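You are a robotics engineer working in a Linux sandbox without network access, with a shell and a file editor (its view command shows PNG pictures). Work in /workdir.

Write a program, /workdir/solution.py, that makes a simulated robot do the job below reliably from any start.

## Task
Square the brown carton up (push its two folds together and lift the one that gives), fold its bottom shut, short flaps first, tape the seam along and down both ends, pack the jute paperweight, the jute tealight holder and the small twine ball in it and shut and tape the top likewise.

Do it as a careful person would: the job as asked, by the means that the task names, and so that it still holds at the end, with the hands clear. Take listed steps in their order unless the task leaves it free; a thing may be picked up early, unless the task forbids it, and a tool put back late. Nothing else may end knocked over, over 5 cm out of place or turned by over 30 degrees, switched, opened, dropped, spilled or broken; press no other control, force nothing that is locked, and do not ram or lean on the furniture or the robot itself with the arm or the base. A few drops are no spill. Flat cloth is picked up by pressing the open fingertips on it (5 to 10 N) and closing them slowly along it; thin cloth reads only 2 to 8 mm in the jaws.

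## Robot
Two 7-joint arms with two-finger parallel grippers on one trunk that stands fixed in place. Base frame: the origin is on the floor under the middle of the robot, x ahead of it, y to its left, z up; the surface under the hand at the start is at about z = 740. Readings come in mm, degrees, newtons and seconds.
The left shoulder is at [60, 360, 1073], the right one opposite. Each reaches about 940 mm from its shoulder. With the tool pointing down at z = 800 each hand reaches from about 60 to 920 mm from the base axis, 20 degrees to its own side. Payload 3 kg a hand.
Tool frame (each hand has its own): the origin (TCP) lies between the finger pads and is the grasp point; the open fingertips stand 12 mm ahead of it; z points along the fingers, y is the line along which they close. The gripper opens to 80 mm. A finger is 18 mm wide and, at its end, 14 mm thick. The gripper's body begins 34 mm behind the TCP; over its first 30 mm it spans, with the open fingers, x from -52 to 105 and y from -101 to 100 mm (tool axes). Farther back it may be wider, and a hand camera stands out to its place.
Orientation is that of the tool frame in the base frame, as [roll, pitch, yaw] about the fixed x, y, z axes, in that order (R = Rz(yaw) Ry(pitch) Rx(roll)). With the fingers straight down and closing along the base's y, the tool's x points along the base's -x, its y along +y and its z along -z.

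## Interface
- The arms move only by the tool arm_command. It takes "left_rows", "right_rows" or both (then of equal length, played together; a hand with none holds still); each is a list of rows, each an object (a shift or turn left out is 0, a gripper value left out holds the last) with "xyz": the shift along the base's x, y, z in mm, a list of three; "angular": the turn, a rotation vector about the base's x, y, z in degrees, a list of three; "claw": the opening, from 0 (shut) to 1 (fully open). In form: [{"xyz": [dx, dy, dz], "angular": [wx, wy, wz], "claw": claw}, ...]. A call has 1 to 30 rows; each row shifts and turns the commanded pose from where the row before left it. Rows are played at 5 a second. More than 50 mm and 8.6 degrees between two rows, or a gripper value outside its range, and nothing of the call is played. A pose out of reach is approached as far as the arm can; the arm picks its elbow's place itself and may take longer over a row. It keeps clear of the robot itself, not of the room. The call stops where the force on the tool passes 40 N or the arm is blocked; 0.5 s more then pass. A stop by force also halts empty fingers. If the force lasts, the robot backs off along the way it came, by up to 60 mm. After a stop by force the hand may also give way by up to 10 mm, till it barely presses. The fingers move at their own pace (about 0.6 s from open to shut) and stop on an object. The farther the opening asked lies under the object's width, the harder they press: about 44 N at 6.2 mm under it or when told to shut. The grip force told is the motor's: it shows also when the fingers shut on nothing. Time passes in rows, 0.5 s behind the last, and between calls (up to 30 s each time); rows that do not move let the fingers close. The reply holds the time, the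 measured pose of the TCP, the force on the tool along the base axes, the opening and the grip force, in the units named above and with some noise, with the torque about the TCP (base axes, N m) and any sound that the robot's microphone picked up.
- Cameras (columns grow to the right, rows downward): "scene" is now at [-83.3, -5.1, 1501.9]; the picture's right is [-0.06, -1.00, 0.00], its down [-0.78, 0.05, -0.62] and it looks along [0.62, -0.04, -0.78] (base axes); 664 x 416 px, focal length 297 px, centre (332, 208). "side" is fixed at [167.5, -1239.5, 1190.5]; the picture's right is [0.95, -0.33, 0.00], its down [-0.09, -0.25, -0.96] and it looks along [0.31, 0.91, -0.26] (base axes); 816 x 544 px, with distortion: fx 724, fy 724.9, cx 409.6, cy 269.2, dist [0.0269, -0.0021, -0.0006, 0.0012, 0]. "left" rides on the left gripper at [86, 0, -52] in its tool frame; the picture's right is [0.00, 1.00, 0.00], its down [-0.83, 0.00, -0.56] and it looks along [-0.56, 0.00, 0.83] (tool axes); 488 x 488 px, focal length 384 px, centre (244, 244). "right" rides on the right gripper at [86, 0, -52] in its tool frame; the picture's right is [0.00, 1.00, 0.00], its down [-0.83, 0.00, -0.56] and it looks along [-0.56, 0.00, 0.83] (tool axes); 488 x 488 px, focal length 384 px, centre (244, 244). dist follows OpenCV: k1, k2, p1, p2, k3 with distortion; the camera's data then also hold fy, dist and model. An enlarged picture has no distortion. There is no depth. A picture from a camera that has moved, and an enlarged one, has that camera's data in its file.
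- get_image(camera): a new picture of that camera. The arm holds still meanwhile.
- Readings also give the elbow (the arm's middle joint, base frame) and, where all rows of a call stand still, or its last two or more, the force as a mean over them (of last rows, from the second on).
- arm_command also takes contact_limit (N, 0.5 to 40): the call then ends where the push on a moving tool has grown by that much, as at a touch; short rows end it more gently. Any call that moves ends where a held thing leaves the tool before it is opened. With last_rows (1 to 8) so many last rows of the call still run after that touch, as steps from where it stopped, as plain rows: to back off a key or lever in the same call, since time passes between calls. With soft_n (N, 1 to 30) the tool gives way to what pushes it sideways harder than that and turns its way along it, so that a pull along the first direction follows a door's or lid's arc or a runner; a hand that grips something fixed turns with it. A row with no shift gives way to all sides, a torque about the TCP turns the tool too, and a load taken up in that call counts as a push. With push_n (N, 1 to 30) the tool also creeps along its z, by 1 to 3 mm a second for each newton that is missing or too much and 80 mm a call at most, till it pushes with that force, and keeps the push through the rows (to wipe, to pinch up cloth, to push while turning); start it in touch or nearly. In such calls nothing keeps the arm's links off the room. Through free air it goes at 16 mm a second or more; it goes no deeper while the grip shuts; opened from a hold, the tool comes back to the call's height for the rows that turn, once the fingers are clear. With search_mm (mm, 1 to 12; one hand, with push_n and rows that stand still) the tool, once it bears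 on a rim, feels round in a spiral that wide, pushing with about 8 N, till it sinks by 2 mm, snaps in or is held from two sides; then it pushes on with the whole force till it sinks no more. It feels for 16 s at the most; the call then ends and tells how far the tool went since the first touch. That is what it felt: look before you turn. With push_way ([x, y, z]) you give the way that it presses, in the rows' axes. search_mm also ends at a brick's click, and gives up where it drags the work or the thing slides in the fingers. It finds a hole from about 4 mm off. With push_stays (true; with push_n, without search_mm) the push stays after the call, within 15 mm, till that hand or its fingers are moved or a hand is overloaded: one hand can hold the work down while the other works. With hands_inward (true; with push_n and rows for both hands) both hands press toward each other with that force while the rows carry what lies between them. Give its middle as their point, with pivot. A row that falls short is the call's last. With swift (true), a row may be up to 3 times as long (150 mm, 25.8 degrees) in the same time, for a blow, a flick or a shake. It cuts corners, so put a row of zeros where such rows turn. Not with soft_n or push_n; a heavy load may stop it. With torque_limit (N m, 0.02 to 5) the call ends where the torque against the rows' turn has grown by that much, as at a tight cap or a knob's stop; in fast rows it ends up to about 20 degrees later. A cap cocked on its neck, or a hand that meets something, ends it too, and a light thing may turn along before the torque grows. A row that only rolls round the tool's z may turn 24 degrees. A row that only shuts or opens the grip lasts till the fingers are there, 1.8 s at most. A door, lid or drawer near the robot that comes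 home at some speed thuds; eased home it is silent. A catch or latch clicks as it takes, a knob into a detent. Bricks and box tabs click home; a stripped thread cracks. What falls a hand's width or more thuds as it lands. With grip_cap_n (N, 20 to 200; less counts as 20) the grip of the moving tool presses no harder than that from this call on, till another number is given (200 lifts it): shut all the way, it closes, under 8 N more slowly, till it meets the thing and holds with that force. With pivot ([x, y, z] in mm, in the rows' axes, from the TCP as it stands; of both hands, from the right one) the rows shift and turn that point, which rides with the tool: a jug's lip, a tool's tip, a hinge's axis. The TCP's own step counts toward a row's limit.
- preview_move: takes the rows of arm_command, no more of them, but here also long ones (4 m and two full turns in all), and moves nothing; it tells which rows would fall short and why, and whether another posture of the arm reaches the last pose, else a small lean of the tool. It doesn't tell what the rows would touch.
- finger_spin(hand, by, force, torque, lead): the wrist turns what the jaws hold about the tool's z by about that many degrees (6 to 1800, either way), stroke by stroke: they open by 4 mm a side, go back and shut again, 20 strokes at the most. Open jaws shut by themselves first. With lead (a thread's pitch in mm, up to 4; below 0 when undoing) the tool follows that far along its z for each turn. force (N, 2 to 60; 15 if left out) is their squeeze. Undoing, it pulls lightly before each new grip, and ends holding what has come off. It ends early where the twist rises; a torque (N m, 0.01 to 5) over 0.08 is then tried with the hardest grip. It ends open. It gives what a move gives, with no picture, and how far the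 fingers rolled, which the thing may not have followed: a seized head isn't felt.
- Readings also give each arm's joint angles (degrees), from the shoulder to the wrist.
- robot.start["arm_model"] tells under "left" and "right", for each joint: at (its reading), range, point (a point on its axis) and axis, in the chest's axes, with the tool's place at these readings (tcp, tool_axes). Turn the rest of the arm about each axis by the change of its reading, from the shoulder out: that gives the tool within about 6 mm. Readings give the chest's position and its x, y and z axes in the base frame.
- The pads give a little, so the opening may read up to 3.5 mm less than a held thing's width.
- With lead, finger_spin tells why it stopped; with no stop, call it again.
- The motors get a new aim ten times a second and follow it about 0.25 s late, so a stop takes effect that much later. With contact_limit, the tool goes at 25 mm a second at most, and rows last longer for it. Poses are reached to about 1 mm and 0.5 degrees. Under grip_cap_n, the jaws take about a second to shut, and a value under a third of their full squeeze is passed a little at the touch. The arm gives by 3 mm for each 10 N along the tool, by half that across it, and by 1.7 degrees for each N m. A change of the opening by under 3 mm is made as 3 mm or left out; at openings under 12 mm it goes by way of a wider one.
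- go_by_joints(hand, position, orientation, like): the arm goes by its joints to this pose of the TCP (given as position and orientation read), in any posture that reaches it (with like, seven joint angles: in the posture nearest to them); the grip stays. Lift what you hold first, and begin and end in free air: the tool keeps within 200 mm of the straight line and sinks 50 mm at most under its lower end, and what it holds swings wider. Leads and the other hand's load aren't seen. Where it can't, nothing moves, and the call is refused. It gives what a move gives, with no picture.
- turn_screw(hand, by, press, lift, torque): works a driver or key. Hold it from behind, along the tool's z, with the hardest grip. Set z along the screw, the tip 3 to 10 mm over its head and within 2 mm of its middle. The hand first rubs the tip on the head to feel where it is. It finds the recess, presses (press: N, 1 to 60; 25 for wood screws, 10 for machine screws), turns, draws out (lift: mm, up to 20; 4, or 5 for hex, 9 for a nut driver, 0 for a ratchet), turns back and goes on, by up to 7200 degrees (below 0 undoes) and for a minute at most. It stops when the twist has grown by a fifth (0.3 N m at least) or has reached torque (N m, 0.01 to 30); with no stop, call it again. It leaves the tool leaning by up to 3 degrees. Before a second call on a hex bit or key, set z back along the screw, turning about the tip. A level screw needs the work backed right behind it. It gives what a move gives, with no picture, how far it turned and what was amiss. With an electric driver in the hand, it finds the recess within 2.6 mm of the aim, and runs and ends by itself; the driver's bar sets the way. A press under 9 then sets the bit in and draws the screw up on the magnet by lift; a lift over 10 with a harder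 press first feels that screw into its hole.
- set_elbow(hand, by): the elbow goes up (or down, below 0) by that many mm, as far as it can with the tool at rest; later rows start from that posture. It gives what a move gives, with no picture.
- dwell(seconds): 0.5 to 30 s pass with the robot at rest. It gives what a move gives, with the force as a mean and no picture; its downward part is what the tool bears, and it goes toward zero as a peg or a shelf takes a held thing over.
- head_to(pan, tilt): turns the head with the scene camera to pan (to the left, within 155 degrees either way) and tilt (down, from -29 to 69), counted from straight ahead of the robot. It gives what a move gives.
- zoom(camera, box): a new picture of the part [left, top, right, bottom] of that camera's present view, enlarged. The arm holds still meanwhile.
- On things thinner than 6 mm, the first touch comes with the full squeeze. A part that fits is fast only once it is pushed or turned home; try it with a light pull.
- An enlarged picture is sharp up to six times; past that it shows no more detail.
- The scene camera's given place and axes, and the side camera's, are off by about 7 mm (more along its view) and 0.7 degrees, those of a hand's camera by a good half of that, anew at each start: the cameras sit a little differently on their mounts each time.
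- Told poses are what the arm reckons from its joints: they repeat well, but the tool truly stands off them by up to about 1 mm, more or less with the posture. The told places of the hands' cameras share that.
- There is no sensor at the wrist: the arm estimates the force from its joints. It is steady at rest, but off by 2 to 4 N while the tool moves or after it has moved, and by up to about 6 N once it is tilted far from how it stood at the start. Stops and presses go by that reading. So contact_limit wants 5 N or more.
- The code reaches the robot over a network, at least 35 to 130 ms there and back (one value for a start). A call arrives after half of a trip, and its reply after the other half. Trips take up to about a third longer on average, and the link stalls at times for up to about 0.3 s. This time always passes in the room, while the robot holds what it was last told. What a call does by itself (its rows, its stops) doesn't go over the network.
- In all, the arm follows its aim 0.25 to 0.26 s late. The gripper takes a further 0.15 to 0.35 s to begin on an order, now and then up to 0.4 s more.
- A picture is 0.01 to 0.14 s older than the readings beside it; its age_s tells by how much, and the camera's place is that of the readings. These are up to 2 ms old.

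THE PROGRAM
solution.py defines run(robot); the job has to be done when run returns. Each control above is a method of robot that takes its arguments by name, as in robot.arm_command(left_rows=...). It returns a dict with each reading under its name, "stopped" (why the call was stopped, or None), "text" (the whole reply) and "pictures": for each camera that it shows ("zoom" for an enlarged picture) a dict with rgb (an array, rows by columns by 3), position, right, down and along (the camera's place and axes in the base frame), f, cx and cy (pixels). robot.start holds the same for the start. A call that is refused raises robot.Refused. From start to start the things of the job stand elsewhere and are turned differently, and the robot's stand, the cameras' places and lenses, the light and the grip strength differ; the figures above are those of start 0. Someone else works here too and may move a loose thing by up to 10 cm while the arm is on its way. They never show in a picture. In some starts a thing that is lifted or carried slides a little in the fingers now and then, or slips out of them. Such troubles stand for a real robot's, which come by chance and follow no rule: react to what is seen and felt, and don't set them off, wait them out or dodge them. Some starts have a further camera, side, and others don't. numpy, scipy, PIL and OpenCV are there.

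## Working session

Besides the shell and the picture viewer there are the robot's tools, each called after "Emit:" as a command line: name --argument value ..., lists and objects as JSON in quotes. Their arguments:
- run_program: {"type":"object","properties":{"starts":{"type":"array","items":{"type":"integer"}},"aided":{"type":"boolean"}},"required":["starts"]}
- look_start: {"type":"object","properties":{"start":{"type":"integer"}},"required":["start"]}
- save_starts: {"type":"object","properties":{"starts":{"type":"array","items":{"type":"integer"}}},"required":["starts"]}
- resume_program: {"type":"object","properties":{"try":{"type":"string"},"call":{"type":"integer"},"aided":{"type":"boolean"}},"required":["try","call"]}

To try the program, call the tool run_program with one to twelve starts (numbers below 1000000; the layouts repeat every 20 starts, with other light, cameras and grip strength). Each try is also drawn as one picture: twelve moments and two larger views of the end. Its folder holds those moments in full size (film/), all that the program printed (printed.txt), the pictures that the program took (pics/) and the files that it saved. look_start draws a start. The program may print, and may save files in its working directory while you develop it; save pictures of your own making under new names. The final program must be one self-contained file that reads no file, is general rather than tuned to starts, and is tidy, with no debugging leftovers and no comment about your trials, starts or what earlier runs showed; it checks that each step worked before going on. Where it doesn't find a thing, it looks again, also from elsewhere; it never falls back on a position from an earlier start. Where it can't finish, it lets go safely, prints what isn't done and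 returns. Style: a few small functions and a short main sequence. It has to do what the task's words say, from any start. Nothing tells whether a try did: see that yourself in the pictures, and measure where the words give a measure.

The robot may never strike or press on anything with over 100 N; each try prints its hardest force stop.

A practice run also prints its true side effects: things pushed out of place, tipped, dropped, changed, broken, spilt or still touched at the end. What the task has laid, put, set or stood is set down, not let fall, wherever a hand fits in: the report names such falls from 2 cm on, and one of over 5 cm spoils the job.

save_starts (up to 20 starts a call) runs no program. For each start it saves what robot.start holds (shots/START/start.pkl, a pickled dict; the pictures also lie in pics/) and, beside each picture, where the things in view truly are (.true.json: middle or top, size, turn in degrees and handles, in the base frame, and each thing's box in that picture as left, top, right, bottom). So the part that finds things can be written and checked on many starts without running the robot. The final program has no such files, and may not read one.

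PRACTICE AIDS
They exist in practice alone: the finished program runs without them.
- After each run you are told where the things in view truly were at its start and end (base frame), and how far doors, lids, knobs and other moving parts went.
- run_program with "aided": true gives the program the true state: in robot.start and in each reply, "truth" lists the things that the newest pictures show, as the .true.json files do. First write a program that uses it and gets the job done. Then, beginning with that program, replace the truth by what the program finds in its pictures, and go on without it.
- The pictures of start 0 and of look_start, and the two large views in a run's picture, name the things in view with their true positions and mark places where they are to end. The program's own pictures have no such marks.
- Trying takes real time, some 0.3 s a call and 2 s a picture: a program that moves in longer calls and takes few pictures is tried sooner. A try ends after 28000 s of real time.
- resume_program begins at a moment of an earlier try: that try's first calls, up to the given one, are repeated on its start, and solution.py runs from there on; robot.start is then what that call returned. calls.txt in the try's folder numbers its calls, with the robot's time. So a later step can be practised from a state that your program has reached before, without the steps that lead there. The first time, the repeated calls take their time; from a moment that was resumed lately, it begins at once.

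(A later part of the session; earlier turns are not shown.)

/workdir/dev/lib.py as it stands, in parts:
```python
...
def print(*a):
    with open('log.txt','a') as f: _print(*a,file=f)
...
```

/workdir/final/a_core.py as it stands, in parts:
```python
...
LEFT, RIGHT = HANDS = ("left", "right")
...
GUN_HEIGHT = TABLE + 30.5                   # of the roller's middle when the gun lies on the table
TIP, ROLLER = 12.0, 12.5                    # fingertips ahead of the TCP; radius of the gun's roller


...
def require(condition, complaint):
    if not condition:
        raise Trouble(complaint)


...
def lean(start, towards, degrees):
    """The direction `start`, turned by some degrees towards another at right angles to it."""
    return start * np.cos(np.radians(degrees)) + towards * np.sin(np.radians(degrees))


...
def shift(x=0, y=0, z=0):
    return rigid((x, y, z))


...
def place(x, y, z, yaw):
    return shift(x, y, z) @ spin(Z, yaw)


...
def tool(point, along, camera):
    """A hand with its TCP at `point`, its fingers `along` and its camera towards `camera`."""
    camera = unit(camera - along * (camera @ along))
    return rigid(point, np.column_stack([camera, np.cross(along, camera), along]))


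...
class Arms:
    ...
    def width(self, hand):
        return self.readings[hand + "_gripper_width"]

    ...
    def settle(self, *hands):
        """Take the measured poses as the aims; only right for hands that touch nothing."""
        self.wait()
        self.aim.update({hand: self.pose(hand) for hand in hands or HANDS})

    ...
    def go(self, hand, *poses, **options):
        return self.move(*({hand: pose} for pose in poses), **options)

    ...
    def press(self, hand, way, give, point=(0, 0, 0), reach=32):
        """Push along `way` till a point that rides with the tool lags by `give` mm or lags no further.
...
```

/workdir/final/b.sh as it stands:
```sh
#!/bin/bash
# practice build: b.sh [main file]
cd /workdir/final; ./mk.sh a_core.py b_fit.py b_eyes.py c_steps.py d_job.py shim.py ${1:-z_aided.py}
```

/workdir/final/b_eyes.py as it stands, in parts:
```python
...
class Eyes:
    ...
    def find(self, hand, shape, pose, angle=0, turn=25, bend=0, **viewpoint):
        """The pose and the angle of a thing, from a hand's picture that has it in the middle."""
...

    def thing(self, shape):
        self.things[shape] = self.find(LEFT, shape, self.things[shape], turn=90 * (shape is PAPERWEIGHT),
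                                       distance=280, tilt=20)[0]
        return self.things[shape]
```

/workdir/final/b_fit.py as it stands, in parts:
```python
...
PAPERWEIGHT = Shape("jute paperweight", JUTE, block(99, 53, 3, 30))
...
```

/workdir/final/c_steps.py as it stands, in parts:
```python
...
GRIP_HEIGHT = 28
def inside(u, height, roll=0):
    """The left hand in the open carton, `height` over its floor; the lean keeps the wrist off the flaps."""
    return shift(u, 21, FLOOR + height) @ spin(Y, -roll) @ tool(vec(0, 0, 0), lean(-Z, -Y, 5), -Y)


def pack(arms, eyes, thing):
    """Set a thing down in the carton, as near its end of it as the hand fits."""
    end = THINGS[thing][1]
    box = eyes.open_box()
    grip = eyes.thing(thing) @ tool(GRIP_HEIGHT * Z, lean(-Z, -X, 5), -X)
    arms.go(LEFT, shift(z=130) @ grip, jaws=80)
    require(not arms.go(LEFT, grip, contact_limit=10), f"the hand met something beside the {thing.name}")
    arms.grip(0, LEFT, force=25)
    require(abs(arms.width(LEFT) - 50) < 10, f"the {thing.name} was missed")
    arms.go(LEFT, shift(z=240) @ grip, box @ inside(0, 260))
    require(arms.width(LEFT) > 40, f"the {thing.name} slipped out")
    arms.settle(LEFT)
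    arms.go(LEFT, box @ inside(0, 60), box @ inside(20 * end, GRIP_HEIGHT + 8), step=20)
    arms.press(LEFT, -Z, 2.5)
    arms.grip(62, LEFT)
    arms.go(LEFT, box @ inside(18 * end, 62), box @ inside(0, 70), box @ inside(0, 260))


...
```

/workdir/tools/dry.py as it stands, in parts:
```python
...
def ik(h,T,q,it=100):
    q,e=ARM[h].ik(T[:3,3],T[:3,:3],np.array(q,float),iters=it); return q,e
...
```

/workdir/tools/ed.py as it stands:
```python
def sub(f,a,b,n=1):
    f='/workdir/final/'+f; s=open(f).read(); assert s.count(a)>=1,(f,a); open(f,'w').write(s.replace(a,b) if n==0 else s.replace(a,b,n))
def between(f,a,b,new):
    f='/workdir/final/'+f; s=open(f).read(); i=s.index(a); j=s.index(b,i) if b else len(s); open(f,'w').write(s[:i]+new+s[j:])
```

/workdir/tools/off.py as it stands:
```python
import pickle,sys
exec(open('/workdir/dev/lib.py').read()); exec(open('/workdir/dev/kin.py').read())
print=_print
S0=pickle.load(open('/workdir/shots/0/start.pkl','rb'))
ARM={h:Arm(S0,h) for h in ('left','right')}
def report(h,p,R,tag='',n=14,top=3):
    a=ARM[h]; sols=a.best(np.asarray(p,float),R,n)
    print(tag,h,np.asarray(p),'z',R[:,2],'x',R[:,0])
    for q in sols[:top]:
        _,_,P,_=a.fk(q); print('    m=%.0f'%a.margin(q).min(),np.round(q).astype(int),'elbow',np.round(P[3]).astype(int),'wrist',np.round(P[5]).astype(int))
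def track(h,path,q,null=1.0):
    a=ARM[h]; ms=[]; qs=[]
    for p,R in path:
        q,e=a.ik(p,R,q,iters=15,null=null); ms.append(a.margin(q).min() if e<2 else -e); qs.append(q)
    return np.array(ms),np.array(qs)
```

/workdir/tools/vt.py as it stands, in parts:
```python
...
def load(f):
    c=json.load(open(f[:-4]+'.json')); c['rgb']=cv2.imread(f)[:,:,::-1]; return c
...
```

```bash
cd /workdir && grep -n "take_gun\|thud\|TROUBLE\|lay_tape\|roll:" runs/065_start12/log.txt | head -30 | cut -c1-220; python3 - <<'P'
import json,numpy as np
L=json.load(open('tools/layouts.json'))
for k,v in L.items():
    print(k,[ (n.split()[1][:3],int(np.hypot(p[0]-60,p[1]-360)),int(np.degrees(np.arctan2(p[1]-360,p[0]-60)))) for n,p in v['things'].items()],v['board'],np.round(v['gun']).astype(int))
P
sed -n 1,60p tools/dry.py
```

```text
221:192 take_gun:739 arm R[410 -547 923] F[3 -2 0] w43.7 | bbf=52 Fbf=52 rbf=88 C[297 -171 876] y-89 t90
222:193 take_gun:740 arm R[410 -547 853] F[2 -1 0] w43.7 | bbf=52 Fbf=52 rbf=88 C[297 -171 876] y-89 t90
223:194 take_gun:741 arm R[410 -547 776] F[2 0 2] w43.7 | bbf=52 Fbf=52 rbf=88 C[297 -171 876] y-89 t90
224:195 take_gun:742 arm R[410 -548 772] F[1 -2 0] w43.7 | bbf=52 Fbf=52 rbf=88 C[297 -171 876] y-89 t90
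225:196 take_gun:743 arm R[410 -547 772] F[2 -2 -1] w22.0 | bbf=52 Fbf=52 rbf=88 C[297 -171 876] y-89 t90
226:197 take_gun:744 dwe L[350 601 1080] F[0 0 0] w79.7 R[410 -547 772] F[0 -1 5] w22.0 | bbf=52 Fbf=52 rbf=88 C[297 -171 876] y-89 t90
237:207 lay_tape:770 arm R[410 -547 923] F[1 -1 -5] w22.0 | bbf=52 C[298 -171 876] y-89 t90
238:208 roll:762 arm R[405 -524 1004] F[2 0 -1] w0.0 | bbf=52 Fbf=87 C[298 -171 876] y-89 t90 STOP stopped in row 4 (right hand): the held thing left the tool; the commanded pose is now the
242:TROUBLE the arm was stopped (stopped in row 4 (right hand): the held thing left the tool; the commanded pose is now the measured one)
266:233 take_gun:739 arm R[390 -620 923] F[1 -1 2] w44.0 | rbf=88 C[290 -169 876] y-89 t90
267:234 take_gun:740 arm R[391 -620 854] F[1 0 1] w44.0 | rbf=88 C[290 -169 876] y-89 t90
268:235 take_gun:741 arm R[390 -619 778] F[2 -2 2] w44.0 | rbf=88 C[290 -169 876] y-89 t90
269:236 take_gun:742 arm R[390 -619 773] F[1 -1 1] w44.0 | rbf=88 C[290 -169 876] y-89 t90
270:237 take_gun:743 arm R[390 -619 773] F[1 -2 1] w0.0 | rbf=88 C[290 -169 876] y-89 t90
271:238 take_gun:744 dwe L[350 600 1080] F[2 0 -1] w79.7 R[390 -619 773] F[1 -2 1] w0.0 | rbf=88 C[290 -169 876] y-89 t90
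272:TROUBLE the gun's handle was missed
296:260 take_gun:739 arm R[385 -612 923] F[3 0 2] w44.0 | bbf=52 Fbf=53 rbf=88 C[290 -169 876] y-89 t90
297:261 take_gun:740 arm R[385 -612 854] F[2 -2 1] w44.0 | rbf=88 C[290 -169 876] y-89 t90
298:262 take_gun:741 arm R[385 -612 777] F[1 -2 1] w44.0 | rbf=88 C[290 -169 876] y-89 t90
299:263 take_gun:742 arm R[385 -612 773] F[2 -2 0] w44.0 | rbf=88 C[290 -169 876] y-89 t90
300:264 take_gun:743 arm R[385 -612 773] F[2 -2 0] w0.0 | rbf=88 C[290 -169 876] y-89 t90
301:265 take_gun:744 dwe L[350 600 1080] F[0 -1 -2] w79.7 R[385 -612 773] F[2 -2 0] w0.0 | rbf=88 C[290 -169 876] y-89 t90
302:TROUBLE the gun's handle was missed
0 [('pap', 470, -22), ('tea', 543, -30), ('twi', 410, -11)] [496.0, 182.0, 20.0] [ 623 -621    0]
1 [('pap', 381, -13), ('tea', 363, -28), ('twi', 423, 0)] [431.0, 269.0, -32.0] [ 585 -529    0]
2 [('pap', 416, -9), ('tea', 369, -22), ('twi', 482, 0)] [471.0, 290.0, -45.0] [ 613 -471   -6]
3 [('pap', 517, -30), ('tea', 436, -23), ('twi', 605, -35)] [505.0, 95.0, -153.0] [ 645 -684    1]
4 [('pap', 692, -17), ('tea', 772, -22), ('twi', 616, -11)] [720.0, 152.0, 34.0] [ 748 -626    1]
5 [('pap', 688, -21), ('tea', 625, -14), ('twi', 760, -26)] [703.0, 113.0, -158.0] [ 901 -670    0]
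6 [('pap', 431, -33), ('tea', 482, -44), ('twi', 398, -20)] [419.0, 121.0, -8.0] [ 663 -594   13]
7 [('pap', 548, -22), ('tea', 636, -18), ('twi', 465, -29)] [566.0, 148.0, 98.0] [ 638 -575    0]
8 [('pap', 734, -19), ('tea', 818, -23), ('twi', 654, -14)] [751.0, 112.0, 35.0] [ 862 -584   18]
9 [('pap', 590, -15), ('tea', 498, -20), ('twi', 683, -12)] [628.0, 199.0, -84.0] [ 779 -555    8]
10 [('pap', 616, -18), ('tea', 576, -9), ('twi', 669, -26)] [644.0, 161.0, -171.0] [ 836 -638  -10]
11 [('pap', 429, -17), ('tea', 351, -8), ('twi', 515, -23)] [470.0, 232.0, -141.0] [ 602 -586  -21]
12 [('pap', 536, -23), ('tea', 444, -28), ('twi', 629, -20)] [551.0, 145.0, -92.0] [ 586 -569    1]
13 [('pap', 617, -18), ('tea', 663, -10), ('twi', 584, -27)] [645.0, 162.0, 138.0] [ 716 -702  -13]
14 [('pap', 530, -12), ('tea', 630, -12), ('twi', 430, -12)] [578.0, 245.0, 76.0] [ 692 -530    1]
15 [('pap', 476, -25), ('tea', 562, -20), ('twi', 396, -33)] [489.0, 153.0, 97.0] [ 590 -578    0]
16 [('pap', 597, -20), ('tea', 661, -13), ('twi', 543, -29)] [619.0, 150.0, 123.0] [ 582 -655   -6]
17 [('pap', 617, -22), ('tea', 544, -29), ('twi', 696, -16)] [631.0, 126.0, -72.0] [ 698 -629   -3]
18 [('pap', 514, -25), ('tea', 589, -18), ('twi', 449, -34)] [526.0, 142.0, 110.0] [ 620 -538   18]
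19 [('pap', 626, -14), ('tea', 717, -10), ('twi', 538, -18)] [667.0, 205.0, 102.0] [ 690 -592    5]
exec(open('/workdir/tools/off.py').read())
import importlib.util
sp=importlib.util.spec_from_file_location('sol','/workdir/solution.py'); S=importlib.util.module_from_spec(sp); sp.loader.exec_module(S)
def ik(h,T,q,it=100):
    q,e=ARM[h].ik(T[:3,3],T[:3,:3],np.array(q,float),iters=it); return q,e
def opts(h,T,tag=''):
    print(tag,h,[ (np.round(q).astype(int).tolist(),int(ARM[h].margin(q).min())) for q in ARM[h].best(T[:3,3],T[:3,:3],12)[:3]])
```

```bash
cd /workdir && cat tools/off.py | head -60; cat > /tmp/m8.py <<'P'
exec(open('/workdir/tools/dry.py').read())
from numpy import array
for r in (740,770,800,830,860,890,920):
    out=[]
    for sl in (-5,5,15,25,35):
        f=S.place(60,360,749,-23)@S.shift(r)
        g=f@S.tool(28*S.Z,S.lean(-S.Z,S.X,sl),-S.X)
        q=[-13,-33,-25,148,-15,63,-27]; es=[]
        for T in (S.shift(z=130)@g,g,S.shift(z=240)@g):
            q,e=ik('left',T,q,300); es.append(int(np.linalg.norm(e[:3]) if hasattr(e,'__len__') else e))
        out.append((sl,es,int(q[3])))
    print(r,out)
P
python3 /tmp/m8.py
```

```text
import pickle,sys
exec(open('/workdir/dev/lib.py').read()); exec(open('/workdir/dev/kin.py').read())
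print=_print
S0=pickle.load(open('/workdir/shots/0/start.pkl','rb'))
ARM={h:Arm(S0,h) for h in ('left','right')}
def report(h,p,R,tag='',n=14,top=3):
    a=ARM[h]; sols=a.best(np.asarray(p,float),R,n)
    print(tag,h,np.asarray(p),'z',R[:,2],'x',R[:,0])
    for q in sols[:top]:
        _,_,P,_=a.fk(q); print('    m=%.0f'%a.margin(q).min(),np.round(q).astype(int),'elbow',np.round(P[3]).astype(int),'wrist',np.round(P[5]).astype(int))
def track(h,path,q,null=1.0):
    a=ARM[h]; ms=[]; qs=[]
    for p,R in path:
        q,e=a.ik(p,R,q,iters=15,null=null); ms.append(a.margin(q).min() if e<2 else -e); qs.append(q)
    return np.array(ms),np.array(qs)
740 [(-5, [0, 0, 0], 60), (5, [0, 0, 0], 77), (15, [0, 0, 0], 90), (25, [0, 0, 0], 98), (35, [0, 0, 0], 102)]
770 [(-5, [0, 0, 0], 35), (5, [0, 0, 0], 65), (15, [0, 0, 0], 80), (25, [0, 0, 0], 90), (35, [0, 0, 0], 95)]
800 [(-5, [19, 21, 28], 25), (5, [0, 0, 0], 46), (15, [0, 0, 0], 68), (25, [0, 0, 0], 81), (35, [0, 0, 0], 88)]
830 [(-5, [49, 52, 69], 43), (5, [6, 13, 20], 34), (15, [0, 0, 0], 52), (25, [0, 0, 0], 69), (35, [0, 0, 0], 80)]
860 [(-5, [79, 82, 93], 39), (5, [45, 51, 52], 15), (15, [2, 15, 15], 37), (25, [0, 0, 0], 54), (35, [0, 0, 0], 68)]
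890 [(-5, [108, 111, 122], 38), (5, [74, 80, 86], 41), (15, [43, 53, 44], 34), (25, [4, 19, 15], 40), (35, [0, 2, 736], 6)]
920 [(-5, [138, 141, 151], 37), (5, [104, 109, 115], 40), (15, [77, 88, 76], 16), (25, [40, 55, 42], 36), (35, [14, 34, 14], 34)]
```

```bash
cd /workdir && cat > /tmp/e.py <<'P'
exec(open('/workdir/tools/ed.py').read())
sub('a_core.py','''TIP, ROLLER = 12.0, 12.5                    # fingertips ahead of the TCP; radius of the gun's roller
''','''TIP = 12.0                                  # of the fingers, ahead of the TCP
LEFT_SHOULDER = 60.0, 360.0
''')
between('b_eyes.py','    def thing(self, shape):',None,'''    def thing(self, shape):
        """Where a thing to be packed is, facing away from the left shoulder as far as its shape lets it."""
        spot = self.things[shape][:3, 3]
        bearing = np.degrees(np.arctan2(*(spot[:2] - LEFT_SHOULDER)[::-1]))
        self.things[shape] = self.find(LEFT, shape, place(*spot, bearing), turn=90 * (shape is PAPERWEIGHT),
                                       distance=280, tilt=20)[0]
        return self.things[shape]
''')
sub('c_steps.py','''    grip = eyes.thing(thing) @ tool(GRIP_HEIGHT * Z, lean(-Z, -X, 5), -X)
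''','''    spot = eyes.thing(thing)
    slant = np.interp(np.linalg.norm(spot[:2, 3] - LEFT_SHOULDER), [750, 870], [-5, 30])
    grip = spot @ tool(GRIP_HEIGHT * Z, lean(-Z, X, slant), -X)
''')
sub('c_steps.py','''    require(abs(arms.width(LEFT) - 50) < 10, f"the {thing.name} was missed")
    arms.go(LEFT, shift(z=240) @ grip, box @ inside(0, 260))
    require(arms.width(LEFT) > 40, f"the {thing.name} slipped out")
    arms.settle(LEFT)
    arms.go(LEFT, box @ inside(0, 60), box @ inside(20 * end, GRIP_HEIGHT + 8), step=20)
    arms.press(LEFT, -Z, 2.5)
''','''    require(25 < arms.width(LEFT) < 70, f"the {thing.name} was missed")
    arms.go(LEFT, shift(z=240) @ grip, box @ inside(0, 260))
    arms.settle(LEFT)
    arms.go(LEFT, box @ inside(0, 60), box @ inside(20 * end, GRIP_HEIGHT + 8 + (slant + 5) / 2), step=20)
    arms.press(LEFT, -Z, 2.5)
    require(arms.width(LEFT) > 25, f"the {thing.name} slipped out")
''')
P
python3 /tmp/e.py; grep -n "ROLLER" final/*.py; final/b.sh
```

```text
(no output)
```

Emit:
run_program --starts '[8,13,14,15,16,17,18,19]' --aided true

```text
start 8: the program ran to its end; ended at 1180 s after 614 calls; force stops 0; side effects: none; picture: runs/066_start8/film.png
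truly, at the start (base frame, mm): brown carton middle [660.0, -217.0, 742.0], turned -61.0 degrees; jute paperweight middle [751.0, 112.0, 765.0], turned 35.0 degrees; brown carton inside top [621.0, -238.0, 828.0], turned -61.0 degrees; jute tealight holder middle [809.0, 31.0, 769.0], turned 35.0 degrees; small twine ball middle [693.0, 194.0, 770.0], turned 35.0 degrees; brown carton left bottom flap middle [564.0, -229.0, 749.0], turned to 0.0 degrees (shut 90.0, open 0.0); brown carton front bottom flap middle [578.0, -262.0, 742.0], turned to 0.0 degrees (shut 90.0, open 0.0); brown carton left wall middle [643.0, -186.0, 749.0], turned to 2.0 degrees (shut 90.0, open 0.0); brown carton back bottom flap middle [660.0, -411.0, 752.0], turned to 0.0 degrees (shut 90.0, open 0.0); project board middle [751.0, 112.0, 744.0], turned 35.0 degrees; brown carton right bottom flap middle [680.0, -440.0, 745.0], turned to -0.0 degrees (shut 90.0, open 0.0); brown carton back wall middle [742.0, -366.0, 752.0], turned to 178.0 degrees (shut 90.0, open 0.0); brown carton left top flap middle [722.0, -143.0, 749.0], turned to 0.0 degrees (shut 90.0, open 0.0); brown carton front top flap middle [743.0, -171.0, 742.0], turned to 0.0 degrees (shut 90.0, open 0.0); brown carton right wall middle [759.0, -397.0, 745.0], turned to 2.0 degrees (shut 90.0, open 0.0); brown carton back top flap middle [824.0, -320.0, 752.0], turned to 0.0 degrees (shut 90.0, open 0.0)
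truly, at the end (base frame, mm): brown carton middle [672.0, -145.0, 792.0], turned -90.0 degrees; jute paperweight middle [608.0, -51.0, 764.0], turned 0.0 degrees; brown carton inside top [585.0, -145.0, 748.0], turned -90.0 degrees; jute tealight holder middle [593.0, -224.0, 767.0], turned 50.0 degrees; small twine ball middle [603.0, -145.0, 764.0], turned 25.0 degrees
truly, parts that move: brown carton left bottom flap turns from 90 (shut) to 0 (open) degrees: 0 at the start, -3.9 to 123.5 on the way, 89.7 at the end; brown carton front bottom flap turns from 90 (shut) to 0 (open) degrees: 0 at the start, -1.7 to 90.3 on the way, 90 at the end; brown carton left wall turns from 90 (shut) to 0 (open) degrees: 2 at the start, 2 to 134.3 on the way, 90 at the end; brown carton back bottom flap turns from 90 (shut) to 0 (open) degrees: 0 at the start, -1.6 to 90.3 on the way, 90 at the end; brown carton right bottom flap turns from 90 (shut) to 0 (open) degrees: -0 at the start, -0.1 to 121.4 on the way, 89.7 at the end; brown carton back wall turns from 90 (shut) to 0 (open) degrees: 178 at the start, 45.7 to 178 on the way, 90 at the end; brown carton left top flap turns from 90 (shut) to 0 (open) degrees: 0 at the start, -1.1 to 123.8 on the way, 90 at the end; brown carton front top flap turns from 90 (shut) to 0 (open) degrees: 0 at the start, 0 to 90.2 on the way, 90.1 at the end
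Trouble: the arm was stopped (stopped in row 10 (left hand): the held thing left the tool; the commanded pose is now the measured one).

start 13: the program ran to its end; ended at 1084 s after 573 calls; force stops 0; side effects: none; picture: runs/066_start13/film.png
truly, at the start (base frame, mm): jute paperweight middle [645.0, 162.0, 765.0], turned 138.0 degrees; brown carton inside top [478.0, -185.0, 828.0], turned -85.0 degrees; jute tealight holder middle [712.0, 236.0, 769.0], turned 138.0 degrees; small twine ball middle [577.0, 87.0, 770.0], turned 138.0 degrees; brown carton back wall middle [537.0, -351.0, 752.0], turned to 178.0 degrees (shut 90.0, open 0.0); project board middle [645.0, 162.0, 744.0], turned 138.0 degrees; brown carton back bottom flap middle [444.0, -359.0, 752.0], turned to 0.0 degrees (shut 90.0, open 0.0); brown carton left wall middle [520.0, -146.0, 749.0], turned to 2.0 degrees (shut 90.0, open 0.0); brown carton right wall middle [540.0, -386.0, 745.0], turned to 2.0 degrees (shut 90.0, open 0.0); brown carton front bottom flap middle [429.0, -189.0, 742.0], turned to 0.0 degrees (shut 90.0, open 0.0); brown carton back top flap middle [631.0, -342.0, 752.0], turned to 0.0 degrees (shut 90.0, open 0.0); brown carton left bottom flap middle [430.0, -154.0, 749.0], turned to 0.0 degrees (shut 90.0, open 0.0); brown carton right bottom flap middle [451.0, -393.0, 745.0], turned to -0.0 degrees (shut 90.0, open 0.0); brown carton front top flap middle [616.0, -173.0, 742.0], turned to 0.0 degrees (shut 90.0, open 0.0); brown carton left top flap middle [609.0, -139.0, 749.0], turned to 0.0 degrees (shut 90.0, open 0.0); brown carton right top flap middle [630.0, -378.0, 745.0], turned to -0.0 degrees (shut 90.0, open 0.0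)
truly, at the end (base frame, mm): brown carton middle [542.0, -220.0, 792.0], turned -90.0 degrees; jute paperweight middle [480.0, -127.0, 764.0], turned -180.0 degrees; brown carton inside top [455.0, -219.0, 748.0], turned -90.0 degrees; jute tealight holder middle [483.0, -298.0, 767.0], turned 143.0 degrees; small twine ball middle [476.0, -221.0, 764.0], turned -152.0 degrees; brown carton right top flap middle [455.0, -298.0, 839.0], turned to 90.0 degrees (shut 90.0, open 0.0); brown carton right wall middle [455.0, -342.0, 792.0], turned to 89.5 degrees (shut 90.0, open 0.0); red tape gun middle [602.0, -624.0, 769.0], turned -13.0 degrees
truly, parts that move: brown carton back wall turns from 90 (shut) to 0 (open) degrees: 178 at the start, 49 to 178 on the way, 90.5 at the end; brown carton back bottom flap turns from 90 (shut) to 0 (open) degrees: 0 at the start, -1 to 90.3 on the way, 90 at the end; brown carton left wall turns from 90 (shut) to 0 (open) degrees: 2 at the start, 2 to 131 on the way, 89.5 at the end; brown carton right wall turns from 90 (shut) to 0 (open) degrees: 2 at the start, 2 to 131 on the way, 89.5 at the end; brown carton front bottom flap turns from 90 (shut) to 0 (open) degrees: 0 at the start, -1.1 to 90.3 on the way, 90 at the end; brown carton back top flap turns from 90 (shut) to 0 (open) degrees: 0 at the start, -1.7 to 90.3 on the way, 90.3 at the end; brown carton left bottom flap turns from 90 (shut) to 0 (open) degrees: 0 at the start, -3.5 to 122.5 on the way, 89.7 at the end; brown carton right bottom flap turns from 90 (shut) to 0 (open) degrees: -0 at the start, -0.5 to 125 on the way, 89.7 at the end
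Trouble: the arm was stopped (stopped in row 10 (left hand): the held thing left the tool; the commanded pose is now the measured one).
Trouble: the arm was stopped (stopped in row 4 (left hand): the held thing left the tool; the commanded pose is now the measured one).
Trouble: the hand met something beside the small twine ball.

start 14: the program ran to its end; ended at 843 s after 463 calls; force stops 1, the hardest at 40 N; side effects: none; picture: runs/066_start14/film.png
truly, at the start (base frame, mm): brown carton middle [520.0, -90.0, 742.0], turned -90.0 degrees; jute paperweight middle [578.0, 245.0, 765.0], turned 76.0 degrees; brown carton inside top [475.0, -90.0, 828.0], turned -90.0 degrees; jute tealight holder middle [675.0, 220.0, 769.0], turned 76.0 degrees; small twine ball middle [481.0, 270.0, 770.0], turned 76.0 degrees; brown carton back wall middle [520.0, -260.0, 752.0], turned to 178.0 degrees (shut 90.0, open 0.0); brown carton back top flap middle [614.0, -260.0, 752.0], turned to 0.0 degrees (shut 90.0, open 0.0); brown carton front top flap middle [614.0, -90.0, 742.0], turned to 0.0 degrees (shut 90.0, open 0.0); brown carton left wall middle [520.0, -55.0, 749.0], turned to 2.0 degrees (shut 90.0, open 0.0); brown carton left top flap middle [610.0, -55.0, 749.0], turned to 0.0 degrees (shut 90.0, open 0.0); carton leaflet middle [815.0, -145.0, 873.0], turned -90.0 degrees; brown carton back bottom flap middle [426.0, -260.0, 752.0], turned to 0.0 degrees (shut 90.0, open 0.0); brown carton front bottom flap middle [426.0, -90.0, 742.0], turned to 0.0 degrees (shut 90.0, open 0.0); brown carton left bottom flap middle [430.0, -55.0, 749.0], turned to 0.0 degrees (shut 90.0, open 0.0); project board middle [578.0, 245.0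, 744.0], turned 76.0 degrees; red tape gun middle [550.0, -479.0, 769.0], turned 0.0 degrees
truly, at the end (base frame, mm): brown carton middle [495.0, -202.0, 792.0], turned -100.0 degrees; jute paperweight middle [439.0, -99.0, 764.0], turned 171.0 degrees; brown carton inside top [409.0, -187.0, 748.0], turned -100.0 degrees; jute tealight holder middle [429.0, -271.0, 767.0], turned 81.0 degrees; small twine ball middle [431.0, -193.0, 764.0], turned 79.0 degrees; red tape gun middle [550.0, -481.0, 769.0], turned 0.0 degrees; brown carton right top flap middle [396.0, -266.0, 844.0], turned to 83.4 degrees (shut 90.0, open 0.0); brown carton right wall middle [389.0, -308.0, 792.0], turned to 89.4 degrees (shut 90.0, open 0.0)
truly, parts that move: brown carton back wall turns from 90 (shut) to 0 (open) degrees: 178 at the start, 50 to 178 on the way, 90.6 at the end; brown carton back top flap turns from 90 (shut) to 0 (open) degrees: 0 at the start, -2.3 to 41.8 on the way, 17.5 at the end; brown carton front top flap turns from 90 (shut) to 0 (open) degrees: 0 at the start, -0.6 to 37.7 on the way, 19 at the end; brown carton left wall turns from 90 (shut) to 0 (open) degrees: 2 at the start, 2 to 130 on the way, 89.4 at the end; brown carton left top flap turns from 90 (shut) to 0 (open) degrees: 0 at the start, -1.4 to 122.1 on the way, 83.9 at the end; brown carton back bottom flap turns from 90 (shut) to 0 (open) degrees: 0 at the start, -1.3 to 90.3 on the way, 90 at the end; brown carton front bottom flap turns from 90 (shut) to 0 (open) degrees: 0 at the start, -0.9 to 90.3 on the way, 90 at the end; brown carton left bottom flap turns from 90 (shut) to 0 (open) degrees: 0 at the start, -3.7 to 121.7 on the way, 89.7 at the end
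Trouble: the arm was stopped (stopped in row 4 (right hand): the force on the tool passed its limit at 40 N (the readings are from after the stop); the commanded pose is now the measured one).
Trouble: the open carton was not found.
Trouble: the open carton was not found.
GAVE UP 12

start 15: the program ran to its end; ended at 902 s after 474 calls; force stops 0; side effects: none; picture: runs/066_start15/film.png
truly, at the start (base frame, mm): jute paperweight middle [489.0, 153.0, 765.0], turned 97.0 degrees; brown carton inside top [375.0, -140.0, 828.0], turned -90.0 degrees; jute tealight holder middle [588.0, 166.0, 769.0], turned 97.0 degrees; small twine ball middle [390.0, 141.0, 770.0], turned 97.0 degrees; carton leaflet middle [715.0, -195.0, 873.0], turned -90.0 degrees; brown carton back top flap middle [514.0, -310.0, 752.0], turned to 0.0 degrees (shut 90.0, open 0.0); brown carton right top flap middle [510.0, -345.0, 745.0], turned to -0.0 degrees (shut 90.0, open 0.0); brown carton back wall middle [420.0, -310.0, 752.0], turned to 178.0 degrees (shut 90.0, open 0.0); project board middle [489.0, 153.0, 744.0], turned 97.0 degrees; brown carton right wall middle [420.0, -345.0, 745.0], turned to 2.0 degrees (shut 90.0, open 0.0); red tape gun middle [450.0, -529.0, 769.0], turned 0.0 degrees; brown carton front top flap middle [514.0, -140.0, 742.0], turned to 0.0 degrees (shut 90.0, open 0.0); brown carton left top flap middle [510.0, -105.0, 749.0], turned to 0.0 degrees (shut 90.0, open 0.0); brown carton back bottom flap middle [326.0, -310.0, 752.0], turned to 0.0 degrees (shut 90.0, open 0.0); brown carton right bottom flap middle [330.0, -345.0, 745.0], turned to -0.0 degrees (shut 90.0, open 0.0); brown carton left wall middle [420.0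, -105.0, 749.0], turned to 2.0 degrees (shut 90.0, open 0.0)
truly, at the end (base frame, mm): brown carton middle [469.0, -189.0, 792.0], turned -89.0 degrees; jute paperweight middle [401.0, -105.0, 763.0], turned -179.0 degrees; brown carton inside top [382.0, -190.0, 748.0], turned -89.0 degrees; jute tealight holder middle [406.0, -272.0, 767.0], turned 126.0 degrees; small twine ball middle [402.0, -193.0, 764.0], turned 124.0 degrees; red tape gun middle [452.0, -533.0, 769.0], turned 0.0 degrees; brown carton right wall middle [384.0, -312.0, 792.0], turned to 89.8 degrees (shut 90.0, open 0.0); lining kit tray middle [560.0, 708.0, 758.0], turned -90.0 degrees; brown carton right top flap middle [383.0, -269.0, 839.0], turned to 90.0 degrees (shut 90.0, open 0.0)
truly, parts that move: brown carton back top flap turns from 90 (shut) to 0 (open) degrees: 0 at the start, -4.4 to 90.3 on the way, 90.3 at the end; brown carton right top flap turns from 90 (shut) to 0 (open) degrees: -0 at the start, -1.8 to 126 on the way, 90 at the end; brown carton back wall turns from 90 (shut) to 0 (open) degrees: 178 at the start, 50.4 to 178 on the way, 90.2 at the end; brown carton right wall turns from 90 (shut) to 0 (open) degrees: 2 at the start, 2 to 129.6 on the way, 89.8 at the end; brown carton front top flap turns from 90 (shut) to 0 (open) degrees: 0 at the start, 0 to 90.3 on the way, 90.2 at the end; brown carton left top flap turns from 90 (shut) to 0 (open) degrees: 0 at the start, -0.7 to 123.9 on the way, 90 at the end; brown carton back bottom flap turns from 90 (shut) to 0 (open) degrees: 0 at the start, 0 to 90.3 on the way, 90 at the end; brown carton right bottom flap turns from 90 (shut) to 0 (open) degrees: -0 at the start, -0 to 124.8 on the way, 89.7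 at the end

start 16: the program ran to its end; ended at 967 s after 506 calls; force stops 0; side effects: none; picture: runs/066_start16/film.png
truly, at the start (base frame, mm): jute paperweight middle [619.0, 150.0, 765.0], turned 123.0 degrees; brown carton inside top [364.0, -162.0, 828.0], turned -78.0 degrees; jute tealight holder middle [703.0, 204.0, 769.0], turned 123.0 degrees; small twine ball middle [535.0, 96.0, 770.0], turned 123.0 degrees; brown carton front top flap middle [499.0, -134.0, 742.0], turned to 0.0 degrees (shut 90.0, open 0.0); brown carton left top flap middle [488.0, -101.0, 749.0], turned to 0.0 degrees (shut 90.0, open 0.0); project board middle [619.0, 150.0, 744.0], turned 123.0 degrees; brown carton back top flap middle [534.0, -301.0, 752.0], turned to 0.0 degrees (shut 90.0, open 0.0); brown carton left wall middle [400.0, -119.0, 749.0], turned to 2.0 degrees (shut 90.0, open 0.0); brown carton back wall middle [442.0, -320.0, 752.0], turned to 178.0 degrees (shut 90.0, open 0.0); brown carton right top flap middle [537.0, -336.0, 745.0], turned to -0.0 degrees (shut 90.0, open 0.0); brown carton right wall middle [449.0, -354.0, 745.0], turned to 2.0 degrees (shut 90.0, open 0.0); brown carton left bottom flap middle [312.0, -137.0, 749.0], turned to 0.0 degrees (shut 90.0, open 0.0); brown carton front bottom flap middle [315.0, -172.0, 742.0], turned to 0.0 degrees (shut 90.0, open 0.0); brown carton back bottom flap middle [350.0, -339.0, 752.0], turned to 0.0 degrees (shut 90.0, open 0.0); brown carton right bottom flap middle [361.0, -372.0, 745.0], turned to -0.0 degrees (shut 90.0, open 0.0)
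truly, at the end (base frame, mm): brown carton middle [474.0, -189.0, 792.0], turned -90.0 degrees; jute paperweight middle [409.0, -96.0, 764.0], turned 180.0 degrees; brown carton inside top [387.0, -189.0, 748.0], turned -90.0 degrees; jute tealight holder middle [411.0, -270.0, 767.0], turned 140.0 degrees; small twine ball middle [408.0, -190.0, 764.0], turned 143.0 degrees; red tape gun middle [456.0, -590.0, 769.0], turned -8.0 degrees; brown carton right wall middle [386.0, -311.0, 792.0], turned to 89.8 degrees (shut 90.0, open 0.0); brown carton right top flap middle [387.0, -268.0, 839.0], turned to 90.0 degrees (shut 90.0, open 0.0); lining kit tray middle [610.0, 658.0, 758.0], turned -90.0 degrees
truly, parts that move: brown carton front top flap turns from 90 (shut) to 0 (open) degrees: 0 at the start, 0 to 90.3 on the way, 90.2 at the end; brown carton left top flap turns from 90 (shut) to 0 (open) degrees: 0 at the start, -1.2 to 124.7 on the way, 90 at the end; brown carton back top flap turns from 90 (shut) to 0 (open) degrees: 0 at the start, -1.3 to 90.3 on the way, 90.3 at the end; brown carton left wall turns from 90 (shut) to 0 (open) degrees: 2 at the start, 2 to 129.4 on the way, 89.8 at the end; brown carton back wall turns from 90 (shut) to 0 (open) degrees: 178 at the start, 50.6 to 178 on the way, 90.2 at the end; brown carton right top flap turns from 90 (shut) to 0 (open) degrees: -0 at the start, -1.8 to 125.2 on the way, 90 at the end; brown carton right wall turns from 90 (shut) to 0 (open) degrees: 2 at the start, 2 to 129.4 on the way, 89.8 at the end; brown carton left bottom flap turns from 90 (shut) to 0 (open) degrees: 0 at the start, -3.3 to 124.7 on the way, 89.7 at the end

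start 17: the program ran to its end; ended at 1131 s after 582 calls; force stops 0; side effects: none; picture: runs/066_start17/film.png
truly, at the start (base frame, mm): brown carton middle [484.0, -201.0, 742.0], turned -85.0 degrees; jute paperweight middle [631.0, 126.0, 765.0], turned -72.0 degrees; brown carton inside top [439.0, -205.0, 828.0], turned -85.0 degrees; jute tealight holder middle [536.0, 95.0, 769.0], turned -72.0 degrees; small twine ball middle [726.0, 157.0, 770.0], turned -72.0 degrees; project board middle [631.0, 126.0, 744.0], turned -72.0 degrees; brown carton back wall middle [497.0, -370.0, 752.0], turned to 178.0 degrees (shut 90.0, open 0.0); brown carton right wall middle [500.0, -406.0, 745.0], turned to 2.0 degrees (shut 90.0, open 0.0); brown carton back bottom flap middle [404.0, -378.0, 752.0], turned to 0.0 degrees (shut 90.0, open 0.0); brown carton back top flap middle [591.0, -363.0, 752.0], turned to 0.0 degrees (shut 90.0, open 0.0); brown carton right bottom flap middle [410.0, -413.0, 745.0], turned to -0.0 degrees (shut 90.0, open 0.0); brown carton right top flap middle [590.0, -398.0, 745.0], turned to -0.0 degrees (shut 90.0, open 0.0); brown carton left wall middle [481.0, -166.0, 749.0], turned to 2.0 degrees (shut 90.0, open 0.0); brown carton front bottom flap middle [390.0, -208.0, 742.0], turned to 0.0 degrees (shut 90.0, open 0.0); brown carton front top flap middle [577.0, -193.0, 742.0], turned to 0.0 degrees (shut 90.0, open 0.0); brown carton left bottom flap middle [391.0, -173.0, 749.0], turned to 0.0 degrees (shut 90.0, open 0.0)
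truly, at the end (base frame, mm): brown carton middle [536.0, -214.0, 792.0], turned -89.0 degrees; jute paperweight middle [473.0, -123.0, 764.0], turned 2.0 degrees; brown carton inside top [450.0, -216.0, 748.0], turned -89.0 degrees; jute tealight holder middle [479.0, -295.0, 767.0], turned -47.0 degrees; small twine ball middle [470.0, -220.0, 767.0], turned -36.0 degrees; red tape gun middle [566.0, -580.0, 769.0], turned -3.0 degrees; brown carton right top flap middle [451.0, -295.0, 839.0], turned to 90.0 degrees (shut 90.0, open 0.0); brown carton right wall middle [452.0, -338.0, 792.0], turned to 89.5 degrees (shut 90.0, open 0.0)
truly, parts that move: brown carton back wall turns from 90 (shut) to 0 (open) degrees: 178 at the start, 49.6 to 178 on the way, 90.5 at the end; brown carton right wall turns from 90 (shut) to 0 (open) degrees: 2 at the start, 2 to 130.4 on the way, 89.5 at the end; brown carton back bottom flap turns from 90 (shut) to 0 (open) degrees: 0 at the start, -1.2 to 90.3 on the way, 90 at the end; brown carton back top flap turns from 90 (shut) to 0 (open) degrees: 0 at the start, -2.8 to 90.3 on the way, 90.3 at the end; brown carton right bottom flap turns from 90 (shut) to 0 (open) degrees: -0 at the start, -0 to 123.7 on the way, 89.7 at the end; brown carton right top flap turns from 90 (shut) to 0 (open) degrees: -0 at the start, -2.1 to 123.8 on the way, 90 at the end; brown carton left wall turns from 90 (shut) to 0 (open) degrees: 2 at the start, 2 to 130.4 on the way, 89.5 at the end; brown carton front bottom flap turns from 90 (shut) to 0 (open) degrees: 0 at the start, -2.3 to 90.3 on the way, 90 at the end
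Trouble: the tape was not cut.
Trouble: the small twine ball was missed.

start 18: the program ran to its end; ended at 1005 s after 558 calls; force stops 0; side effects: tape gun on the floor; picture: runs/066_start18/film.png
truly, at the start (base frame, mm): brown carton middle [503.0, -152.0, 742.0], turned -88.0 degrees; jute paperweight middle [526.0, 142.0, 765.0], turned 110.0 degrees; brown carton inside top [459.0, -153.0, 828.0], turned -88.0 degrees; jute tealight holder middle [620.0, 176.0, 769.0], turned 110.0 degrees; small twine ball middle [432.0, 107.0, 770.0], turned 110.0 degrees; project board middle [526.0, 142.0, 744.0], turned 110.0 degrees; brown carton back wall middle [508.0, -321.0, 752.0], turned to 178.0 degrees (shut 90.0, open 0.0); brown carton back bottom flap middle [414.0, -324.0, 752.0], turned to 0.0 degrees (shut 90.0, open 0.0); brown carton right bottom flap middle [419.0, -359.0, 745.0], turned to -0.0 degrees (shut 90.0, open 0.0); brown carton right wall middle [509.0, -357.0, 745.0], turned to 2.0 degrees (shut 90.0, open 0.0); brown carton back top flap middle [602.0, -319.0, 752.0], turned to 0.0 degrees (shut 90.0, open 0.0); brown carton front bottom flap middle [409.0, -154.0, 742.0], turned to 0.0 degrees (shut 90.0, open 0.0); brown carton left bottom flap middle [412.0, -119.0, 749.0], turned to 0.0 degrees (shut 90.0, open 0.0); brown carton left wall middle [502.0, -116.0, 749.0], turned to 2.0 degrees (shut 90.0, open 0.0); brown carton front top flap middle [597.0, -149.0, 742.0], turned to 0.0 degrees (shut 90.0, open 0.0); brown carton left top flap middle [592.0, -114.0, 749.0], turned to 0.0 degrees (shut 90.0, open 0.0)
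truly, at the end (base frame, mm): brown carton middle [473.0, -234.0, 792.0], turned -90.0 degrees; jute paperweight middle [407.0, -141.0, 764.0], turned 180.0 degrees; brown carton inside top [386.0, -234.0, 748.0], turned -90.0 degrees; jute tealight holder middle [410.0, -312.0, 767.0], turned 133.0 degrees; small twine ball middle [406.0, -235.0, 764.0], turned 135.0 degrees; brown carton right top flap middle [386.0, -313.0, 839.0], turned to 90.0 degrees (shut 90.0, open 0.0); brown carton right wall middle [386.0, -356.0, 792.0], turned to 89.8 degrees (shut 90.0, open 0.0); lining kit tray middle [610.0, 658.0, 758.0], turned -90.0 degrees; brown carton back top flap middle [343.0, -234.0, 843.0], turned to 90.2 degrees (shut 90.0, open 0.0); brown carton right bottom flap middle [386.0, -313.0, 745.0], turned to 89.7 degrees (shut 90.0, open 0.0); brown carton front top flap middle [430.0, -234.0, 843.0], turned to 90.2 degrees (shut 90.0, open 0.0)
truly, parts that move: brown carton back wall turns from 90 (shut) to 0 (open) degrees: 178 at the start, 51.1 to 178 on the way, 90.2 at the end; brown carton back bottom flap turns from 90 (shut) to 0 (open) degrees: 0 at the start, 0 to 90.3 on the way, 90 at the end; brown carton right bottom flap turns from 90 (shut) to 0 (open) degrees: -0 at the start, -0 to 125.3 on the way, 89.7 at the end; brown carton right wall turns from 90 (shut) to 0 (open) degrees: 2 at the start, 2 to 128.9 on the way, 89.8 at the end; brown carton back top flap turns from 90 (shut) to 0 (open) degrees: 0 at the start, -3.2 to 90.3 on the way, 90.2 at the end; brown carton front bottom flap turns from 90 (shut) to 0 (open) degrees: 0 at the start, -2.8 to 90.3 on the way, 90 at the end; brown carton left bottom flap turns from 90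 (shut) to 0 (open) degrees: 0 at the start, -3.2 to 122.8 on the way, 89.7 at the end; brown carton left wall turns from 90 (shut) to 0 (open) degrees: 2 at the start, 2 to 128.9 on the way, 89.8 at the end
Trouble: the arm was stopped (stopped in row 15 (right hand): the held thing left the tool; the commanded pose is now the measured one).
Trouble: the arm was stopped (stopped in row 9 (right hand): the held thing left the tool; the commanded pose is now the measured one).
Trouble: the tape gun was not found.
GAVE UP 13

start 19: the program ran to its end; ended at 423 s after 261 calls; force stops 1, the hardest at 40 N; side effects: none; picture: runs/066_start19/film.png
truly, at the start (base frame, mm): brown carton middle [561.0, -79.0, 742.0], turned -95.0 degrees; jute paperweight middle [667.0, 205.0, 765.0], turned 102.0 degrees; brown carton inside top [517.0, -75.0, 828.0], turned -95.0 degrees; jute tealight holder middle [765.0, 226.0, 769.0], turned 102.0 degrees; small twine ball middle [569.0, 185.0, 770.0], turned 102.0 degrees; brown carton back wall middle [548.0, -248.0, 752.0], turned to 178.0 degrees (shut 90.0, open 0.0); brown carton left wall middle [564.0, -44.0, 749.0], turned to 2.0 degrees (shut 90.0, open 0.0); brown carton back top flap middle [641.0, -255.0, 752.0], turned to 0.0 degrees (shut 90.0, open 0.0); brown carton front top flap middle [655.0, -86.0, 742.0], turned to 0.0 degrees (shut 90.0, open 0.0); brown carton left top flap middle [654.0, -51.0, 749.0], turned to 0.0 degrees (shut 90.0, open 0.0); carton leaflet middle [822.0, -151.0, 873.0], turned -101.0 degrees; brown carton back bottom flap middle [454.0, -240.0, 752.0], turned to 0.0 degrees (shut 90.0, open 0.0); brown carton front bottom flap middle [468.0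, -71.0, 742.0], turned to 0.0 degrees (shut 90.0, open 0.0); brown carton left bottom flap middle [475.0, -36.0, 749.0], turned to 0.0 degrees (shut 90.0, open 0.0); project board middle [667.0, 205.0, 744.0], turned 102.0 degrees
truly, at the end (base frame, mm): brown carton middle [324.0, -128.0, 876.0], turned -100.0 degrees; jute paperweight middle [667.0, 205.0, 765.0], turned 102.0 degrees; brown carton inside top [410.0, -142.0, 921.0], turned -100.0 degrees; jute tealight holder middle [765.0, 226.0, 769.0], turned 102.0 degrees; small twine ball middle [569.0, 185.0, 770.0], turned 102.0 degrees; red tape gun middle [545.0, -554.0, 769.0], turned 4.0 degrees; brown carton right wall middle [389.0, -265.0, 876.0], turned to 88.4 degrees (shut 90.0, open 0.0); brown carton right bottom flap middle [397.0, -222.0, 925.0], turned to 87.2 degrees (shut 90.0, open 0.0)
truly, parts that move: brown carton back wall turns from 90 (shut) to 0 (open) degrees: 178 at the start, 50 to 178 on the way, 91.6 at the end; brown carton left wall turns from 90 (shut) to 0 (open) degrees: 2 at the start, 2 to 130 on the way, 88.4 at the end; brown carton back top flap turns from 90 (shut) to 0 (open) degrees: 0 at the start, -1.7 to 2.2 on the way, 1 at the end; brown carton front top flap turns from 90 (shut) to 0 (open) degrees: 0 at the start, -1.2 to 0.8 on the way, -0.5 at the end; brown carton left top flap turns from 90 (shut) to 0 (open) degrees: 0 at the start, 0 to 1.4 on the way, 0.4 at the end; brown carton back bottom flap turns from 90 (shut) to 0 (open) degrees: 0 at the start, -1.8 to 49.8 on the way, 24.1 at the end; brown carton front bottom flap turns from 90 (shut) to 0 (open) degrees: 0 at the start, -2.7 to 47.8 on the way, 22.7 at the end; brown carton left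 bottom flap turns from 90 (shut) to 0 (open) degrees: 0 at the start, -3.5 to 118.6 on the way, 87.1 at the end
Trouble: the arm was stopped (stopped in row 5 (left hand): the force on the tool passed its limit at 40 N (the readings are from after the stop); the commanded pose is now the measured one).
Trouble: the open carton was not found.
Trouble: the open carton was not found.
GAVE UP 4
```

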